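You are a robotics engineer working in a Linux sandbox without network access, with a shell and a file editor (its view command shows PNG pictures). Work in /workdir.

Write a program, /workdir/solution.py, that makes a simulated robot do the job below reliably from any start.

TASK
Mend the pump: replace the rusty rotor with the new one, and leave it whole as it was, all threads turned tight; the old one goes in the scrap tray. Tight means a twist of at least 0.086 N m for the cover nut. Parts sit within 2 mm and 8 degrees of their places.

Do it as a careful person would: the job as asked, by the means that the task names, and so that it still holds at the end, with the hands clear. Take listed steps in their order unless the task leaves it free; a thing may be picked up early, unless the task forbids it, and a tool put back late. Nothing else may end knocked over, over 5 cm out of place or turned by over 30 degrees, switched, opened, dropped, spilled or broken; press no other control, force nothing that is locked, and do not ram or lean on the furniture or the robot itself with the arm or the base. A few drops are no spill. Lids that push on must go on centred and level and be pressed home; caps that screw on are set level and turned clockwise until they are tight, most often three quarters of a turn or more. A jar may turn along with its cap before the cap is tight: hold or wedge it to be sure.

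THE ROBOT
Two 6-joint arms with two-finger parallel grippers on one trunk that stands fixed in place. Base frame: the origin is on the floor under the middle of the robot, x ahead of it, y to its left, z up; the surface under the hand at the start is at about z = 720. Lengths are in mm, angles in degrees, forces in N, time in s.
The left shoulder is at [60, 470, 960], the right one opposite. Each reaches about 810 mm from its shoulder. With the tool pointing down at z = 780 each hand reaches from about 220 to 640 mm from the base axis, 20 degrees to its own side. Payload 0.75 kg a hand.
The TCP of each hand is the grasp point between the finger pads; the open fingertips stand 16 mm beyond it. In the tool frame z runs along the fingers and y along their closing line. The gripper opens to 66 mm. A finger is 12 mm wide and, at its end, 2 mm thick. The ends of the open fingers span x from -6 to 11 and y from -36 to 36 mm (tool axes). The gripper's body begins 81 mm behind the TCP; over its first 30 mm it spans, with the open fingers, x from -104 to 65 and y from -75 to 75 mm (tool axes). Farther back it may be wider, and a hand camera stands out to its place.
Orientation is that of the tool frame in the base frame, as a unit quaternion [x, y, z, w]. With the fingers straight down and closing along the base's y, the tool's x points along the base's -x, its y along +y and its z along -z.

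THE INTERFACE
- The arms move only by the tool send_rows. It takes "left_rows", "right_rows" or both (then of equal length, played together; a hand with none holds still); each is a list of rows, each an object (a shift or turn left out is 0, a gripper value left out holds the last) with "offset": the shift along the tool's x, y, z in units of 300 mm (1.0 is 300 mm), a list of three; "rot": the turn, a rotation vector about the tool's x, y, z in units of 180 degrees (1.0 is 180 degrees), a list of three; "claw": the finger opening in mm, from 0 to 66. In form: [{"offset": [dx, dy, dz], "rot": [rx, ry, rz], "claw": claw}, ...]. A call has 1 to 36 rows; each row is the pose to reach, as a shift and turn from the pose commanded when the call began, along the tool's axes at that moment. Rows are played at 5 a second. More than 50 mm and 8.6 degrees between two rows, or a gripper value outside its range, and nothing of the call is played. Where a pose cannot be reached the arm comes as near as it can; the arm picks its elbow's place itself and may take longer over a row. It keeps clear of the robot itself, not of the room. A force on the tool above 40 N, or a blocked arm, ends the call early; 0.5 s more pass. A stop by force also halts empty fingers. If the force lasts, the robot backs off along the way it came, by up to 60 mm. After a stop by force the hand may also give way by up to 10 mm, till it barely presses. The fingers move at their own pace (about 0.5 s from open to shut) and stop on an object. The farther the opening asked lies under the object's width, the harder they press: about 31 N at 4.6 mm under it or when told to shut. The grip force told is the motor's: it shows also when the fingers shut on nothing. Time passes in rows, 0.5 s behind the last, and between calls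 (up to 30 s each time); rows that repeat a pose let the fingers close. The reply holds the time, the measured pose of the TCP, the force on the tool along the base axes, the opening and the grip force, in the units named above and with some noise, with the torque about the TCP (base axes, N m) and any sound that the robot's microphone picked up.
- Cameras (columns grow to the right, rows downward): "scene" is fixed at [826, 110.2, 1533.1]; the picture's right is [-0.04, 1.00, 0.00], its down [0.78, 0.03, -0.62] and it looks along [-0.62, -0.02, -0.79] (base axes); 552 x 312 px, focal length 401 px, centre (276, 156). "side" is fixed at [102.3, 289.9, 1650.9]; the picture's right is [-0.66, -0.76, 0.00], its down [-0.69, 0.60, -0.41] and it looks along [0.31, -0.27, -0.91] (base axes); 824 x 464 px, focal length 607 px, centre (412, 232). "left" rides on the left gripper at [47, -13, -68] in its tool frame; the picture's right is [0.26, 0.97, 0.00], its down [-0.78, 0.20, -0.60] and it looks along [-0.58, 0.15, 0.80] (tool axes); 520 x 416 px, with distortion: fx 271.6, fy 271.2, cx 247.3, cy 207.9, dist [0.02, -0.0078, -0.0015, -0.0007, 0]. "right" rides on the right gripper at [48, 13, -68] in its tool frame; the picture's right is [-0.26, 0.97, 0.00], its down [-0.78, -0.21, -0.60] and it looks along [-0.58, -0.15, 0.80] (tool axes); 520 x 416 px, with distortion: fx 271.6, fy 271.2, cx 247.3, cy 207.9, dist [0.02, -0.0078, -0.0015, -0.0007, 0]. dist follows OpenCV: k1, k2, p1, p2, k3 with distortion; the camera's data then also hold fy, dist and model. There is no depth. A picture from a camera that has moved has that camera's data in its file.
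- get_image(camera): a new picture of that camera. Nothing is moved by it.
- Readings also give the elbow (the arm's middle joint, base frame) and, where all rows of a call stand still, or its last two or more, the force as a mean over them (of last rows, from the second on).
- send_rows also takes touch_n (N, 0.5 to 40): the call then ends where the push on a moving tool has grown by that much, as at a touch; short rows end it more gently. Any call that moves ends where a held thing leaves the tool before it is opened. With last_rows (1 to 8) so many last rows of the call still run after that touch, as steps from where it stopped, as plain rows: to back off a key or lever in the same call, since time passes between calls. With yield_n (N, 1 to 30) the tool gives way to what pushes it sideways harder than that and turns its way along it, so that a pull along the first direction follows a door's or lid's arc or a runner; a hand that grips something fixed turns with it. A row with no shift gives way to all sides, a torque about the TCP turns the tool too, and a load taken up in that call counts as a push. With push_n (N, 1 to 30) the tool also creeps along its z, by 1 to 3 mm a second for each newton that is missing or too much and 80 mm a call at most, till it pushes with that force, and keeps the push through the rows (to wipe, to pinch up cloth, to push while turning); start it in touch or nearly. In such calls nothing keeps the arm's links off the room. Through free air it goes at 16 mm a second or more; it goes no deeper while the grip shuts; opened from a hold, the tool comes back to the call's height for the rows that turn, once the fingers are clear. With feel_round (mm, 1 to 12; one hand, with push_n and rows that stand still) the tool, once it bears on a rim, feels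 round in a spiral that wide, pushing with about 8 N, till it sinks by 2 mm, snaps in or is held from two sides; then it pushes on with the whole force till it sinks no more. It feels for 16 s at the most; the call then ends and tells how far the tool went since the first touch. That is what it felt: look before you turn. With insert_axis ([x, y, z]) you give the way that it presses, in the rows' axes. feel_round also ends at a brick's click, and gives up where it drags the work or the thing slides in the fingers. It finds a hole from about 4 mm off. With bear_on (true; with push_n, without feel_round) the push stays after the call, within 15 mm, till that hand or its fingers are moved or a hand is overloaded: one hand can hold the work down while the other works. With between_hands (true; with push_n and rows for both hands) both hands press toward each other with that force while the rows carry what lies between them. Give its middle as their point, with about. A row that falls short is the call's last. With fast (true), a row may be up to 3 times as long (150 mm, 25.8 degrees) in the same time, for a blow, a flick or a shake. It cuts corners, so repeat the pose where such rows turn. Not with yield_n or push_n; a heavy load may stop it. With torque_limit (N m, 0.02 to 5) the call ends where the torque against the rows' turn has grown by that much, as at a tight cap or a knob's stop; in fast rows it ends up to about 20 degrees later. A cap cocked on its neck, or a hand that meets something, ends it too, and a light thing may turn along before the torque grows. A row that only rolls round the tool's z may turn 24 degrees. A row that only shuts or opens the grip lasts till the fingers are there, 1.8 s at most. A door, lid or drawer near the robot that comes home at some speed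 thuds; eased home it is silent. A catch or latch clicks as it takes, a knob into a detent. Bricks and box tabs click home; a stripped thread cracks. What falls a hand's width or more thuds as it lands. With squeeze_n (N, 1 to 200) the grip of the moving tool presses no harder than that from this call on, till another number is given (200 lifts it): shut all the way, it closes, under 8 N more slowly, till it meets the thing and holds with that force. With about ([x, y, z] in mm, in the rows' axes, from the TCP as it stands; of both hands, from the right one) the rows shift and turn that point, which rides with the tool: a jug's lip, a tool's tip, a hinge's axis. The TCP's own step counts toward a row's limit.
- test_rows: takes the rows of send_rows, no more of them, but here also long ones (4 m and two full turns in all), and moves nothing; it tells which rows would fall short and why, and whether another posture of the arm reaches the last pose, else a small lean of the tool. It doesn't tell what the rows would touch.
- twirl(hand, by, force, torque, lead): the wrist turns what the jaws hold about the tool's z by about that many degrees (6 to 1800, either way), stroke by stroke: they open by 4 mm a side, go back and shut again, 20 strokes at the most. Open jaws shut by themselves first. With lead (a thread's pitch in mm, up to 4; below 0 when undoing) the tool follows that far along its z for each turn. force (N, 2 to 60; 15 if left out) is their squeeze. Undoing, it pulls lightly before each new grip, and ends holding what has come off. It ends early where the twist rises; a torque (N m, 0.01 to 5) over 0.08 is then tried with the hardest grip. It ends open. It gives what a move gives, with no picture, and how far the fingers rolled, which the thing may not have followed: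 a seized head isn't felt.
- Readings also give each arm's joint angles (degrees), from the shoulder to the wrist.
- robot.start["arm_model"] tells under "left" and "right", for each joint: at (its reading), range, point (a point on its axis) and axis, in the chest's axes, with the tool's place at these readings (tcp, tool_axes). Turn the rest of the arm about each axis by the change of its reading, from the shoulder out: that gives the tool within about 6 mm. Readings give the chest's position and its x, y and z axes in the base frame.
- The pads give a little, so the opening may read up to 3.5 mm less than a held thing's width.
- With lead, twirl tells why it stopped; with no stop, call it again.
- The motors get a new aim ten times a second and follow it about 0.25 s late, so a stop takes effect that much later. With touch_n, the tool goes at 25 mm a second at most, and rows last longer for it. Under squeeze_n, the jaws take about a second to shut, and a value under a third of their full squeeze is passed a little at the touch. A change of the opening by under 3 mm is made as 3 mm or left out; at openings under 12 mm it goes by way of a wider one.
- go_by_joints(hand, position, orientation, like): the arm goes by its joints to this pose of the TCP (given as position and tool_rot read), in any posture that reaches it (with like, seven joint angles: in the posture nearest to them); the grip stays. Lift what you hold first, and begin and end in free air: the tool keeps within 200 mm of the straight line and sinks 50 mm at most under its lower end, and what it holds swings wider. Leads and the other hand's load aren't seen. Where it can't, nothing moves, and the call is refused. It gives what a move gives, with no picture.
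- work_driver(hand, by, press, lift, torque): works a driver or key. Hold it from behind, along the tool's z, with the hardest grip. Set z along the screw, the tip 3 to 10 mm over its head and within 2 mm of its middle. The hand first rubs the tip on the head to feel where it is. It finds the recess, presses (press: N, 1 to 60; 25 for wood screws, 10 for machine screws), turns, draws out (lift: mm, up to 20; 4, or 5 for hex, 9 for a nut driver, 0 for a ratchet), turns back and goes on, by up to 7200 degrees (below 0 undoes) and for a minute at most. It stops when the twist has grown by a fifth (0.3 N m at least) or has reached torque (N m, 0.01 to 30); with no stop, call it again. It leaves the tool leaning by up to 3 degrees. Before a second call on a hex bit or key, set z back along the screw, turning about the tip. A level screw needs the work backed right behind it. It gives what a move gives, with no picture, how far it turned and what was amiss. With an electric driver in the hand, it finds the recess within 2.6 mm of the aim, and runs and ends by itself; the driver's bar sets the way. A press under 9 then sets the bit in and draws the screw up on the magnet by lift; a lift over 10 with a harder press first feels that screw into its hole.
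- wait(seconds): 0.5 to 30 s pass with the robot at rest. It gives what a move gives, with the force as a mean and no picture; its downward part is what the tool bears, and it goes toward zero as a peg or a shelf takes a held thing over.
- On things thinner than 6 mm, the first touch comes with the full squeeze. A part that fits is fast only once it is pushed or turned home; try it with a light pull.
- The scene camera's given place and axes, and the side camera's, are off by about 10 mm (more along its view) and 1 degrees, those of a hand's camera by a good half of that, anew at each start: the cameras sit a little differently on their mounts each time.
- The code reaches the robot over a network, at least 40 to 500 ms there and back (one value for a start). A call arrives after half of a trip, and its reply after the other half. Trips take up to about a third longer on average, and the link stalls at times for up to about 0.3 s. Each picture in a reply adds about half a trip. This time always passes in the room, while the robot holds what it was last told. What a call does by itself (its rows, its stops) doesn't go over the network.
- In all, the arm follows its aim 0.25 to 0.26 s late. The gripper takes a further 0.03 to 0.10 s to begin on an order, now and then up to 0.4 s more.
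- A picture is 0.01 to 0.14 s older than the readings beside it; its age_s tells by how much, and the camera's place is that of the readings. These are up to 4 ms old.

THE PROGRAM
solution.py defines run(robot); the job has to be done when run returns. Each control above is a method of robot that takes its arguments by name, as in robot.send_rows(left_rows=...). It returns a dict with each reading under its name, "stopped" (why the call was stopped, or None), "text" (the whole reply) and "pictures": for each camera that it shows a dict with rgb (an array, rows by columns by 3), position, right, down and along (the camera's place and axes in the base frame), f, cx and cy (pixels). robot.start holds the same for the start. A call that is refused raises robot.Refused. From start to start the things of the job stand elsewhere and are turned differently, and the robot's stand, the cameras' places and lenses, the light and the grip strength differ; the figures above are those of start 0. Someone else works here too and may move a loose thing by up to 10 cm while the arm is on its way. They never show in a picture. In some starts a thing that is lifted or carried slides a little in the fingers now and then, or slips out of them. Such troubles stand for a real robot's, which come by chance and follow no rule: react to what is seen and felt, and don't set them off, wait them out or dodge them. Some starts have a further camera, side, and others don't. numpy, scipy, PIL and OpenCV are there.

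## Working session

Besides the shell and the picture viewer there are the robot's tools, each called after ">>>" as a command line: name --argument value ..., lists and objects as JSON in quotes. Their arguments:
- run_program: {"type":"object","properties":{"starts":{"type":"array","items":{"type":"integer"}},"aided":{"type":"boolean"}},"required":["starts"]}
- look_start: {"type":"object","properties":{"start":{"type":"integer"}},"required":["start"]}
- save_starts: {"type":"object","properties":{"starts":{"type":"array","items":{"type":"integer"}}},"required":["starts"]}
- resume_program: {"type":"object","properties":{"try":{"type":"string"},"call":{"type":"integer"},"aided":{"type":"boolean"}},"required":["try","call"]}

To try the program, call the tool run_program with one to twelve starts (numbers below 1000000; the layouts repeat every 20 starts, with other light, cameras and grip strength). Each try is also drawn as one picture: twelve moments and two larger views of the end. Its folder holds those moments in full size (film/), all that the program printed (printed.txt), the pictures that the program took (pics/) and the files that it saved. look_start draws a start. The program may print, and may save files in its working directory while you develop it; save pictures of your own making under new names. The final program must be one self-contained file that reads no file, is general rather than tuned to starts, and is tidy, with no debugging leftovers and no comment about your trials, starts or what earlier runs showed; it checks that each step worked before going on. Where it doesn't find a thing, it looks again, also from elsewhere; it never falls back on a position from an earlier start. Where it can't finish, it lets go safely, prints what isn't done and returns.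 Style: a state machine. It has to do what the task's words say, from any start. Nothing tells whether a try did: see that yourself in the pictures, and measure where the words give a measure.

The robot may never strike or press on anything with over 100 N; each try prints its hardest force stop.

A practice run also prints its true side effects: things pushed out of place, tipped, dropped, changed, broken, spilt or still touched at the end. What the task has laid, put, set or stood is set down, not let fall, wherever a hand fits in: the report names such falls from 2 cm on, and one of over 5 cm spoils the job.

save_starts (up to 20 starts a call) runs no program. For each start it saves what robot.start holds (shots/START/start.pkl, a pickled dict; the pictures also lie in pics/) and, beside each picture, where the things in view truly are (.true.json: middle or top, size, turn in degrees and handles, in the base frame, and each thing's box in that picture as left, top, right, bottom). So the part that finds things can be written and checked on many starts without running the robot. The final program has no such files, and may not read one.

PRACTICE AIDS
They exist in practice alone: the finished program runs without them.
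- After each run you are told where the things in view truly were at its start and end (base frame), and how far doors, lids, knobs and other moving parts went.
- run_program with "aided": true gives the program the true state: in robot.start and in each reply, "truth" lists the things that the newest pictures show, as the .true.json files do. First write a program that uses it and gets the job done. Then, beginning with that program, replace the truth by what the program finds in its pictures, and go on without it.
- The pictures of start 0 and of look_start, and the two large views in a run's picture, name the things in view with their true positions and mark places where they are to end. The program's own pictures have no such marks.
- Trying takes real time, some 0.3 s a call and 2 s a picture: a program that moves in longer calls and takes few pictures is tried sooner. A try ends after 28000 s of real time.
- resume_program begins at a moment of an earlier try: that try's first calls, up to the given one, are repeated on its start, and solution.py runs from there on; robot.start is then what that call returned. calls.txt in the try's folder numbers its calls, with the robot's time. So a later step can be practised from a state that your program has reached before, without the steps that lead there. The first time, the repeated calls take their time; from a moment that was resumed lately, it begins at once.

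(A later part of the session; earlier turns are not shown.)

```bash
cd /workdir && wc -l src/*.py && ls
```

```text
  126 src/a_geom.py
  420 src/b_vision.py
  306 src/c_arm.py
  246 src/d_plan.py
  648 src/e_job.py
 1746 total
aid.py
bak
build.py
data.py
dev.py
ed.py
ev.sh
exp1.py
exp2.py
exp3.py
exp4.py
exp5.py
inject.py
kin.py
lg.sh
mont.py
off.py
par.sh
pics
runs
sc.py
shots
show.py
sol.py
solution.py
src
start0
t1.py
t2.py
t20.py
t21.py
t22.py
t23.py
t24.py
t25.py
t26.py
t27.py
t28.py
t29.py
t3.py
t30.py
t31.py
t32.py
t33.py
t34.py
t35.py
t36.py
t37.py
t38.py
t39.py
t4.py
t40.py
t41.py
t42.py
t43.py
t5.py
t6.py
t7.py
t8.py
tt.py
util.py
v
vis.py
```

```bash
cd /workdir && cat src/e_job.py
```

```text
# ---------------------------------------------------------------- the skills

NEAR = (6, 4, 2, 2)
FAR = (12, 8, 5, 3, 2, 2)
IN_PLACE = [0.3, 0.3, 0.1, 0.1, 0.1, 0.5]
STANDING = [4, 4, 0.1, 0.1, 0.1, 8]
ASKEW = [4, 4, 4, 8, 8, 8]
TIGHT_TWIST = 0.16


class Mechanic:
    """Knows where the things are, and how to look for them, carry them and turn them."""

    def __init__(self, robot):
        self.robot = robot
        self.nuts, self.cover, self.old, self.new = make_parts()
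        self.parts = [self.cover, self.old, self.new, *self.nuts]
        self.tray = Thing("scrap tray", TRAY, 180, bulk=TRAY_BULK)
        self.things = [self.tray, *self.parts]
        self.arms = [Arm(robot, name) for name in ("right", "left")]
        self.working = list(self.arms)
        self.table = TableMap()
        self.hemmed_in = None

    # What is where

    def scenery(self, without=None):
        """All known solids; the pump's housing and seated cover keep their edges as landmarks."""
        for arm in self.arms:
            if arm.held:
                arm.held.pose = arm.tool @ arm.grip
        landmark = COVER[0] if self.cover.seated else None
        return HOUSING + [solid.at(thing.pose, solid is not landmark) for thing in self.things
                          if thing is not without and not thing.lost for solid in thing.bulk]

    def room(self, without=None, more=()):
        arm = self.arms[0]
        body = ROBOT_BODY.at(pose(arm.calibration[6:9] * [1, 1, 0]) @ arm.base)
        return Room(self.table.bare, [*self.scenery(without), body, *more])

    def look(self, arm, search=0):
        """Take a picture with a hand, and set the arm right by the pump if it shows."""
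        view = arm.look()
        view.shows_pump = arm.sight_pump(view, self.scenery(), search)
        return view

    def look_round(self, arm, place):
        """Four views from above a place, with the wrist rolled on in between."""
        goal = arm.within_reach(arm.upright(place))
        way = 1 if arm.roll_left(1) > arm.roll_left(-1) else -1
        self.travel(arm, turned(goal, way * (307 - arm.roll_left(way, goal))), None if arm.held else 66)
        views = []
        while len(views) < 4:
            if views and not arm.roll(90 * way):
                raise Trouble(f"the {arm.name} hand was stopped")
            views.append(self.look(arm))
            if arm.held:
                views[-1].maps["free"] *= views[-1].beside([apply(arm.tool @ arm.grip, arm.held.corners)], 8)
        return views

    def best_fit(self, thing, views, guesses, doubt, reaches=NEAR, axes=np.eye(3)):
        others = self.scenery(thing)
        fits = (fit_pose(views, thing.solids + [solid.at(inverse(guess), True) for solid in others],
                         guess, doubt, reaches, axes) for guess in guesses)
        return max(fits, key=lambda fit: fit.score)

    def sight(self, thing, views, doubt, reaches=NEAR, axes=np.eye(3), guesses=None):
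        """Fit a thing's pose anew; tells whether it is about where it was thought to be."""
        fit = self.best_fit(thing, views, guesses or [thing.pose], doubt, reaches, axes)
        if fit.score > 0.4:
            thing.pose = fit.pose
        return fit.score > 0.4

    def sight_loose(self, part, view, reaches=NEAR):
        """Sight a part that rests on something, and may be turned otherwise than it seemed."""
        return self.sight(part, [view], STANDING, reaches, guesses=[turned(part.pose, yaw) for yaw in (0, -15, 15, 30)])

    def is_gone(self, thing, views):
        """Whether the views show a thing's place without the thing."""
        fit = self.best_fit(thing, views, [thing.pose], [2, 2, 1.5, 1, 1, 5])
        return fit.visible > 40 and fit.hits < 0.33 * fit.visible

    def guesses(self, thing, views, rests, within):
        """Yield likely poses of a thing: first in one of these rests on some surface, then propped up anyhow."""
        tops = tops_of(self.scenery(thing))
        away = np.linalg.norm(TABLE[..., :2] - thing.middle()[:2], axis=2)
        near = (depth_within(~self.table.bare) < 25 + thing.radius / 2) & (away < within)
        places = np.r_[TABLE[near], (TABLE + tops[..., None] * UP)[near & (tops > 0)]]
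        over_seat = grid([], [], []) if thing.seat is None else thing.seat[:3, 3] + grid([0], [0], range(24))
        resting = [thing.pose] + likely_poses(views, thing.solids, thing.headings(pose()), over_seat, 3)
        for rest in rests:
            rough = likely_poses(views, thing.solids, thing.headings(rest), places, 30)
            resting += shaken_home(views, thing.solids, rough, [2, 2, 0, 0, 0, 7], 10)
        yield resting
        props = cv2.dilate(np.maximum(tops, 22 * ~self.table.bare), np.ones((int(thing.radius / 1.5),) * 2))
        near &= (away < 130) & (TABLE[..., :2] % 6 == 0).all(2)
        places = np.vstack([TABLE[near & (props + thing.radius * (props > 0) > z - 8)] + z * UP
                            for z in range(6, 100, 6)])
        rough = likely_poses(views, thing.solids, thing.all_turns(), places, 60, 2.5)
        yield shaken_home(views, thing.solids, rough, [2, 2, 2, 7, 7, 7], 10)

    def find(self, thing, views, within=np.inf, upright=False):
        """Search views for a thing, up to some distance from where it was; tells whether it shows."""
        def merit(fit):
            sunk = apply(fit.pose, thing.corners)[:, 2].min() < -4
            if sunk or any(solid.contains(apply(fit.pose, thing.centre)) for solid in HOUSING):
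                return 0
            return fit.hits / max(fit.visible, 220)

        others = [part for part in self.parts if part not in (thing, self.cover) and not part.lost]
        views = [view.without([apply(part.pose, part.corners) for part in others]) for view in views]
        best, best_merit = None, thing.least_score
        for guesses in self.guesses(thing, views, thing.rests[:1] if upright else thing.rests, within):
            for guess in guesses:
                fit = self.best_fit(thing, views, [guess], STANDING, NEAR[1:])
                askew = self.best_fit(thing, views, [fit.pose], ASKEW, FAR[1:])
                change = difference(askew.pose, fit.pose)
                if max(merit(fit), merit(askew) - 0.05) > best_merit:
                    propped = merit(askew) > merit(fit) + 0.1 and (change[2] > 3 or norm(change[3:5]) > 5)
                    best, best_merit = (askew if propped else fit).pose, max(merit(fit), merit(askew) - 0.05)
            if upright or best_merit > thing.least_score + 0.1:
                break
        if best is not None:
            thing.pose = turned(best, 180 * (thing is self.cover and best[:3, 0] @ thing.pose[:3, 0] < 0))
        return best is not None

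    def seek(self, thing, views):
        """Look for a lost thing: in these views, then where it last was, then all over the table."""
        def look_at(place, height):
            arm = min(self.arms, key=lambda arm: 1000 * (not arm.held) + 60 * (arm not in self.working) + arm.sign * place[1])
            return self.look_round(arm, np.r_[place - np.clip(norm(place) - 110, 0, 50) * unit(place), height])

        stations = [(thing.middle()[:2], 160), ((-40, -200), 190), ((-40, 200), 190), ((-100, 0), 200), ((90, 0), 200)]
        for station in stations + [None]:
            if self.find(thing, views):
                close = look_at(thing.middle()[:2], 165)
                if self.find(thing, close, 25):
                    thing.lost = False
                    return close
            if station:
                views = look_at(np.array(station[0], float), station[1]) + views[:8]
        return []

    def note_seated(self, part):
        """Tell from its pose whether a part sits in its place; a nut does once it is on its stud."""
        error = difference(part.pose, part.seat)
        depth = 10 if part in self.nuts else 1.8
        part.seated = norm(error[:2]) < 2 and error[2] < depth and tilt_of(part.pose) < 6

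    def in_tray(self, part):
        return bool(np.all(np.abs(apply(inverse(self.tray.pose), part.middle())) < [64, 54, 45]))

    def sight_held(self, arm):
        """See how the held part sits in the fingers by now."""
        part = arm.held
        view = self.look(arm)
        part.pose = arm.tool @ arm.grip
        if self.sight(part, [view], [0.7, 0.3, 2.5, 0.5, 4, 1.5], FAR, arm.tool[:3, :3]):
            arm.grip = inverse(arm.tool) @ part.pose
        return view

    # Moving about

    def park(self, arm):
        self.travel(arm, arm.upright(apply(arm.base, [300, -arm.sign * 400, 1010])), 66, alone=False)
        self.working.remove(arm)

    def travel(self, arm, goal, opening=None, alone=True):
        """Go to a pose in free air over whatever is in the way, with the other arm parked."""
        for other in [other for other in self.working if alone and other is not arm]:
            self.park(other)
        self.working += [arm] * (arm not in self.working)
        start = arm.tool
        marks = [goal]
        if self.table.bare is not None:
            room, points = self.room(arm.held), hand_points(round(max(arm.opening, opening or 0)))
            if arm.held:
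                points = np.r_[points, apply(arm.grip, arm.held.corners[::3])]
            change = difference(goal, start)
            if abs(arm.joints_for(goal)[5] - arm.joints[5]) > 20:
                points = np.vstack([points @ turn_z(angle) for angle in range(0, 360, 20)])
            way = [nudged(start, change * share) for share in np.linspace(0, 1, int(norm(change[:3]) / 8) + 2)]
            lacking = np.array([12 - room.clearance(apply(mark, points), 1) for mark in way])
            if lacking.max() > 4:
                level = max(mark[2, 3] + lack for mark, lack in zip(way, lacking) if lack > 0)
                marks = [arm.within_reach(raised(end, level - end[2, 3])) for end in (start, goal)
                         if level > end[2, 3] + 2] + marks
        for mark in marks:
            if norm(difference(mark, arm.tool)[:2]) > 20:
                arm.anchor()
            arm.move(mark, 12 if arm.held else 20, opening if mark is goal else None)

    # Picking and placing

    def spots_for(self, part, more=()):
        """Where a part that is out of the pump may be set down on the table."""
        return self.room(part, more).free_spots(part, part.rests[:1], near=part.seat[:2, 3])

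    def tray_spots(self):
        room = self.room(self.old)
        floor = room.heights[cells(self.tray.pose[:3, 3])]
        return room.free_spots(self.old, self.old.rests, floor, self.tray.pose[:2, 3])

    def arrange(self, part, goals, into_seat=False):
        """Choose the arm, grasp and goal for a part; if need be it is first stood elsewhere on the table."""
        for _ in range(4):
            try:
                arm, grasp, goal, direct = self.room(part).route(self.arms, part, goals, into_seat)
            except Trouble:
                self.hemmed_in = None if part.on_pump() or self.in_tray(part) else part
                raise
            if direct:
                return arm, grasp, goal
            self.take(arm, part, grasp)
            self.set_down(arm, goal)
        raise Trouble(f"the {part.name} can't be brought to its place")

    def reach_for(self, arm, part, grasp):
        """Bring the open fingers down round a part, looking at it on the way."""
        above = part.overhang(part.pose @ grasp) + 8
        self.travel(arm, raised(part.pose @ grasp, above + 20), part.hold.opening)
        for height, reaches in ((above, FAR), (0, NEAR)):
            view = self.look(arm)
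            if part.seated:
                self.sight(part, [view], IN_PLACE)
            elif not self.sight_loose(part, view, reaches) and self.is_gone(part, [view]):
                part.lost = True
                raise Trouble(f"the {part.name} is no longer where it was")
            arm.move(raised(part.pose @ grasp, height), 3)
        self.sight(part, [self.look(arm)], IN_PLACE if part.seated else STANDING)

    def grip(self, arm, part, grasp):
        """Shut the fingers on a part; they draw it into their middle."""
        for _ in range(4):
            arm.settle(part.pose @ grasp, 0.8, 1.4)
            arm.jaws(part.hold.width - 12)
            if abs(arm.opening / part.hold.width - 1) < 0.105:
                grip = inverse(arm.tool) @ part.pose
                arm.held, arm.grip = part, pose([0, -apply(grip, part.hold.point)[1], 0]) @ grip
                return
            arm.jaws(part.hold.opening)
            if part in self.nuts and part.seated:
                self.sight_nut(arm, part, 30)
            elif not (part.seated or self.sight_loose(part, self.look(arm))):
                break
        raise Trouble(f"the fingers missed the {part.name}")

    def take(self, arm, part, grasp):
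        """Pick a part up, drawing it straight off if it is on the pump."""
        self.reach_for(arm, part, grasp)
        self.grip(arm, part, grasp)
        if not part.on_pump():
            arm.move(raised(arm.tool, 20), 3)
        elif not arm.lift(42 if part is self.cover else 27, 28):
            raise Trouble(f"the {part.name} is stuck")
        part.seated = False
        self.sight_held(arm)

    def let_go(self, arm):
        """Open the fingers and rise clear of the part."""
        arm.relax()
        part = arm.release()
        arm.jaws(part.hold.opening)
        arm.move(raised(arm.tool, part.overhang(arm.tool) + 15), 4)

    def set_down(self, arm, goal):
        """Stand the held part on the table or in the tray."""
        part = arm.held
        self.travel(arm, raised(goal, 34) @ inverse(arm.grip))
        view = self.sight_held(arm)
        if part is self.old and norm(goal[:2, 3] - self.tray.pose[:2, 3]) < 60:
            self.tray.lost = self.is_gone(self.tray, [view])
            if self.tray.lost:
                raise Trouble("the scrap tray is no longer where it was")
        arm.move(raised(goal, 10) @ inverse(arm.grip), 4)
        self.sight_held(arm)
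        tool = goal @ inverse(arm.grip)
        arm.move(raised(tool, 3), 2)
        arm.lower(raised(tool, -10), across=3)
        self.sight_held(arm)
        if not -8 < part.pose[2, 3] - goal[2, 3] < 5:
            raise Trouble(f"the {part.name} doesn't come to stand at the right height")
        self.let_go(arm)
        part.pose = nudged(goal, difference(part.pose, goal) * [1, 1, 0, 0, 0, 1])
        if not self.sight_loose(part, self.look(arm)):
            part.lost = True
            raise Trouble(f"the {part.name} didn't stay as it was set down")

    def easiest(self, arm, spots, then=pose()):
        """The spot that suits the held part best, with room for the hand to move on by then."""
        room, tools = self.room(arm.held), np.reshape([spot for spot, _ in spots], (-1, 4, 4)) @ inverse(arm.grip)
        costs = [cost for _, cost in spots]
        for change in (pose(), then) if spots else ():
            costs = costs + room.strain(arm, tools @ change, arm.held.hold.opening) / 2
< truncated lines 295-312 >
....pose[2, 3] < goal[2, 3] + play:
                part.seated = True
                return
        raise Trouble(f"the {part.name} doesn't go into its place")

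    def leave_seated(self, arm, goal):
        """Let go of an inserted part, and see that it sits right."""
        part = arm.held
        self.let_go(arm)
        part.pose, part.seated = goal, False
        part.lost = not self.sight(part, [self.look(arm)], [0.4, 0.4, 1.0, 0.2, 0.2, 1.0])
        self.note_seated(part)
        if part.lost or not part.seated:
            part.seated = False
            raise Trouble(f"the {part.name} doesn't sit right")

    # Nuts

    def sight_nut(self, arm, nut, doubt):
        """See how high a nut sits on its stud and how it is turned, which is known within doubt."""
        nut.pose = pose([*nut.seat[:2, 3], np.clip(nut.pose[2, 3], COVER_TOP, 71)], turn_z(yaw_of(nut.pose)))
        guesses = [turned(raised(nut.pose, height), yaw) for height in (0, -2.5, 2.5)
                   for yaw in range(-30, 30, 10) if abs(yaw) <= doubt]
        return self.sight(nut, [self.look(arm)], [0.2, 0.2, 1.0, 0.1, 0.1, min(doubt, 5)], (4, 3, 2, 2), guesses=guesses)

    def wound_up(self, arm, nut, way):
        """The grasp of a nut from which the wrist can turn it farthest: way 1 undoes, -1 tightens."""
        grasps = nut.hold.grasps[nut.hold.straight & arm.reaches(nut.pose @ nut.hold.grasps, 2)]
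        if not len(grasps):
            raise Trouble("a nut is out of reach")
        return max(grasps, key=lambda grasp: arm.roll_left(way, nut.pose @ grasp))

    def grip_nut(self, nut, way):
        """Take a nut that is on its stud by its flats; gives the arm."""
        arm = self.room(nut).route(self.arms, nut, [(nut.pose, 0)], True)[0]
        self.travel(arm, raised(nut.pose @ self.wound_up(arm, nut, way), 28), nut.hold.opening + 6)
        if not self.sight_nut(arm, nut, 30):
            nut.lost, nut.seated = True, False
            raise Trouble("a nut isn't on its stud")
        for height, pace in ((14, 4), (0, 2)):
            grasp = self.wound_up(arm, nut, way)
            arm.move(raised(nut.pose @ grasp, height), pace, nut.hold.width + 12)
            self.sight_nut(arm, nut, 3)
        self.grip(arm, nut, grasp)
        return arm

    def regrip(self, arm, nut, way):
        """Let go of a nut, wind the wrist back, and take it by its flats again."""
        arm.release()
        arm.relax()
        arm.jaws(nut.hold.width + 12)
        grasp = self.wound_up(arm, nut, way)
        arm.roll(way * (arm.roll_left(way) - arm.roll_left(way, nut.pose @ grasp)))
        self.sight_nut(arm, nut, 1.5)
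        self.grip(arm, nut, grasp)

    def unscrew(self, arm, nut):
        """Turn the held nut up its stud until a light pull lifts it off."""
        for stroke in range(14):
            arm.relax(-0.6)
            arm.roll(min(arm.roll_left(1), 300))
            if (stroke >= 7 or nut.pose[2, 3] > COVER_TOP + 7.3) and arm.lift(8, 8):
                nut.seated = False
                self.sight_held(arm)
                return
            self.regrip(arm, nut, 1)
        raise Trouble("a nut doesn't come off")

    def screw_down(self, arm, nut):
        """Run the held nut down its stud until the twist reads tight."""
        idle = [0.0]
        for _ in range(14):
            arm.relax(1.1 if (arm.tool @ arm.grip)[2, 3] > COVER_TOP + 5 else 0.3)
            while arm.roll_left(-1) > 30:
                pace = 5 if (arm.tool @ arm.grip)[2, 3] < COVER_TOP + 2.5 else 15
                if arm.roll(-min(arm.roll_left(-1) - 25, 34 * pace), pace, torque_limit=0.08):
                    idle.append(arm.twist)
                elif self.tighten(arm, TIGHT_TWIST + max(np.median(idle) - 0.03, 0)):
                    return
            self.regrip(arm, nut, -1)
        raise Trouble("a nut doesn't get tight")

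    def tighten(self, arm, twist):
        """Turn on in small steps; tells whether the twist got this high."""
        twists = [0.0]
        arm.relax()
        for _ in range(7):
            arm.roll(-3, 3)
            twists.append(arm.twist)
            if np.mean(twists[-2:]) > twist:
                return True
        return False


# ---------------------------------------------------------------- the state machine

SETBACKS_PER_STATE = 6


class Job(Mechanic):
    """Each state does its work and names the next one; a trouble leads to the state recover."""

    def __init__(self, robot):
        super().__init__(robot)
        self.state = "survey"
        self.setbacks = Counter()
        self.trouble = None

    def run(self):
        while self.state:
            self.step()

    def step(self):
        try:
            self.state = getattr(self, self.state)()
        except (Trouble, self.robot.Refused) as trouble:
            self.trouble = str(trouble)
            self.setbacks[self.state] += 1
            self.state = "recover" if self.setbacks[self.state] <= SETBACKS_PER_STATE else "finish"

    def loose_parts(self):
        return [part for part in self.parts if not (part.lost or part.seated)]

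    def strays(self):
        return [part for part in self.loose_parts() if part.on_pump() and not part.overturned()]

    def closed(self):
        """Whether the cover is back on; till then it may lie over a lost nut."""
        return self.new.seated and self.cover.seated

    def work_left(self):
        """The states that still have work to do, in their order."""
        opening = not self.new.seated
        needs = {"take_nut_off": opening and any(nut.seated for nut in self.nuts),
                 "take_cover_off": opening and self.cover.seated,
                 "scrap_old_rotor": self.old.seated or self.old.dropped or not self.in_tray(self.old),
                 "fit_new_rotor": opening,
                 "put_cover_on": not self.closed(),
                 "put_nut_on": not all(nut.tight for nut in self.nuts)}
        return [state for state, needed in needs.items() if needed]

    def survey(self):
        """Find the pump, set both arms right by it, and look over the table."""
        self.table = TableMap()
        views = [View(picture) for picture in self.robot.start["pictures"].values()]
        if self.setbacks:
            for arm in self.arms:
                arm.set_bench(pose())
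            arm = self.arms[self.setbacks["survey"] % 2]
            views = self.look_round(arm, [330, -30 * arm.sign * self.setbacks["survey"], 1030])
            self.park(arm)
            views += [View(self.robot.get_image(camera=name)["pictures"][name])
                      for name in ("scene", "side") if name in self.robot.start["pictures"]]
        bench, views = find_pump(views, 720), []
        for arm in self.arms:
            arm.set_bench(bench)
        for arm in self.arms:
            self.travel(arm, arm.within_reach(arm.upright([-15, -55 * arm.sign, 165])))
            if not arm.sight_fingers():
                raise Trouble(f"the {arm.name} camera doesn't show the fingers")
            if not self.look(arm, 60).shows_pump:
                raise Trouble("the pump isn't where it seemed to be")
            for x, y, z, yaw in ((-10, 50, 150, 80), (-15, 50, 135, 0)):
                arm.move(arm.within_reach(arm.upright([x, -y * arm.sign, z], yaw * arm.sign)))
                views.append(self.look(arm, 15))
            views += self.look_round(arm, [-30, -150 * arm.sign, 200])
        self.table.update(views, self.scenery())
        for thing in (self.tray, self.new):
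            thing.lost = not self.find(thing, views, upright=True)
        self.table.update(views, self.scenery())
        return "check"

    def check(self):
        """See that the loose things are where they were, find those that aren't, and choose the next step."""
        arm = self.working[-1]
        views = self.look_round(arm, [0, 0, 170])
        for thing in self.things:
            if not (thing.lost or thing.seated or thing is arm.held):
                thing.lost = self.is_gone(thing, views)
        for thing in self.things:
            if thing.lost:
                views += self.seek(thing, views)
                if thing in self.parts and not thing.lost:
                    self.note_seated(thing)
        self.table.update(views, self.scenery())
        missing = [thing for thing in self.things if thing.lost and (thing not in self.nuts or self.closed())]
        if missing:
            self.trouble = f"the {missing[0].name} is nowhere to be seen"
        if arm.held or self.strays():
            return "clear_away"
        if missing:
            return "finish"
        if self.hemmed_in:
            return "push_clear"
        if any(part.overturned() for part in self.loose_parts()):
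            return "turn_over"
        return (self.work_left() + ["finish"])[0]

    def take_nut_off(self):
        nut = next(nut for nut in self.nuts if nut.seated)
        kept = self.room(self.cover).route(self.arms, self.cover, self.spots_for(self.cover), False)[2]
        arm = self.grip_nut(nut, 1)
        self.unscrew(arm, nut)
        self.set_down(arm, self.easiest(arm, self.spots_for(nut, [COVER[0].at(kept)])))
        return "check"

    def take_cover_off(self):
        arm, grasp, goal = self.arrange(self.cover, self.spots_for(self.cover))
        self.take(arm, self.cover, grasp)
        self.set_down(arm, goal)
        return "check"

    def scrap_old_rotor(self):
        """Set the rusty rotor down in the tray; one that has fallen in is picked up once more if it can be."""
        self.old.dropped = False
        arm, grasp, goal = self.arrange(self.old, self.tray_spots())
        self.take(arm, self.old, grasp)
        self.set_down(arm, goal)
        return "check"

    def fit_new_rotor(self):
        arm, grasp, goal = self.arrange(self.new, [(turned(self.new.seat, yaw), 0) for yaw in range(0, 360, 90)], True)
        self.travel(arm, raised(goal @ grasp, 40), 66)
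        view = self.look(arm)
        ring = max((fit_pose([view], RING, pose([0, ECCENTRICITY, BODY_TOP], turn_z(yaw)), [0.4, 0.4, 0.3, 0.3, 0.3, 6])
                    for yaw in range(-36, 36, 9)), key=lambda fit: fit.score)
        goal = turned(goal, 1.25 * wrap(yaw_of(ring.pose), 72))
        self.take(arm, self.new, grasp)
        self.insert(arm, goal, 14, 2.5, 2.5)
        self.leave_seated(arm, goal)
        return "check"

    def put_cover_on(self):
        arm, grasp, goal = self.arrange(self.cover, [(self.cover.seat, 0)], True)
        self.travel(arm, raised(goal @ grasp, 45), 66)
        self.look(arm)
        self.take(arm, self.cover, grasp)
        self.insert(arm, goal, 38, 2.5, 1.0)
        self.leave_seated(arm, goal)
        return "check"

    def put_nut_on(self):
        nut = next(nut for nut in self.nuts if not nut.tight)
        if nut.seated:
            arm = self.grip_nut(nut, -1)
        else:
            starts = [turned(raised(nut.seat, 7.5), yaw) for yaw in range(0, 360, 10)]
            arm, grasp, _ = self.arrange(nut, [(start, 0) for start in starts[::6]], True)
            self.take(arm, nut, grasp)
            goal = max(starts, key=lambda start: arm.reaches(start @ grasp, 6) * arm.roll_left(-1, start @ grasp))
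            self.insert(arm, goal, 4.5, 2.2, 0)
        self.screw_down(arm, nut)
        self.let_go(arm)
        if not self.sight_nut(arm, nut, 30):
            raise Trouble("a nut isn't on its stud")
        if nut.pose[2, 3] > COVER_TOP + 1.8:
            self.unscrew(self.grip_nut(nut, 1), nut)
            raise Trouble("a nut jams on its stud")
        nut.tight = True
        return "check"

    def clear_away(self):
        """Set down a part that is left in the hand, or has fallen onto the pump."""
        arm = self.working[-1]
        part = arm.held or self.strays()[0]
        spots = [(spot, cost + 3 + tilt_of(spot) / 10) for spot, cost in self.room(part).free_spots(part, part.rests)]
        if part is self.old and not self.tray.lost:
            spots += self.tray_spots()
        if not arm.held:
            arm, grasp, _ = self.arrange(part, spots)
            self.take(arm, part, grasp)
        self.set_down(arm, self.easiest(arm, spots))
        return "check"

    def push_clear(self):
        """Push a part that no hand can grasp where it lies out into the open."""
        part, self.hemmed_in = self.hemmed_in, None
        arm, first, last = self.room(part).push(self.arms, part)
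        self.travel(arm, raised(first, 65), 0)
        self.look(arm)
        arm.move(first, 3)
        arm.settle(first, 1.5)
        part.lost = True
        arm.move(last, 2)
        arm.move(raised(last, 65), 5)
        return "check"

    def turn_over(self):
        """Tip an overturned nut or cover past its balance, low over the table, and draw the hand away."""
        part = next(part for part in self.loose_parts() if part.overturned())
        if part is self.cover:
            rests = [part.lying(tilt, roll) for tilt in (70, 75) for roll in (90, 270)]
        else:
            rolls = round(heading(part.pose[2, :2] * [-1, 1]), -1) + np.array([0, 60, 120])
            rests = [raised(part.lying(tilt, roll), 6) for tilt in (20, 35, 50, 100) for roll in rolls]
        spots = [(spot, cost + tilt_of(spot) / 6) for spot, cost in self.room(part).free_spots(part, rests)]
        arm, grasp, _ = self.arrange(part, spots)
        self.take(arm, part, grasp)
        back = pose([0, 0, -1.5 * part.radius])
        tool = self.easiest(arm, spots, back) @ inverse(arm.grip)
        self.travel(arm, raised(tool, 25))
        arm.lower(raised(tool, -10), across=3)
        arm.relax()
        arm.release().lost = True
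        arm.jaws(part.hold.opening)
        arm.move(raised(arm.tool @ back, 8), 3)
        arm.move(raised(arm.tool, 40), 5)
        return "check"

    def recover(self):
        """Get the hand free of the work, with the part that it holds unless that is fast."""
        if self.table.bare is None:
            return "survey"
        for arm in self.working:
            if arm.held and (arm.held.seated or not arm.lift(45, 28)):
                self.let_go(arm)
            if not arm.held:
                arm.jaws(max(arm.opening, 26))
                arm.move(arm.within_reach(raised(arm.tool, max(130 - arm.tool[2, 3], 5))), 8)
        return "check"

    def finish(self):
        """Leave the hands empty and clear, and tell what isn't done."""
        for arm in list(self.working):
            with suppress(Trouble, self.robot.Refused):
                if arm.held:
                    arm.lower(raised(arm.tool, -arm.tool[2, 3]), 6, 3)
                    self.let_go(arm)
            with suppress(Trouble, self.robot.Refused):
                self.park(arm)
        if self.work_left():
            print(f"Stopped, as {self.trouble}. Not done:", ", ".join(self.work_left()).replace("_", " "))
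        return None


def run(robot):
    Job(robot).run()
```

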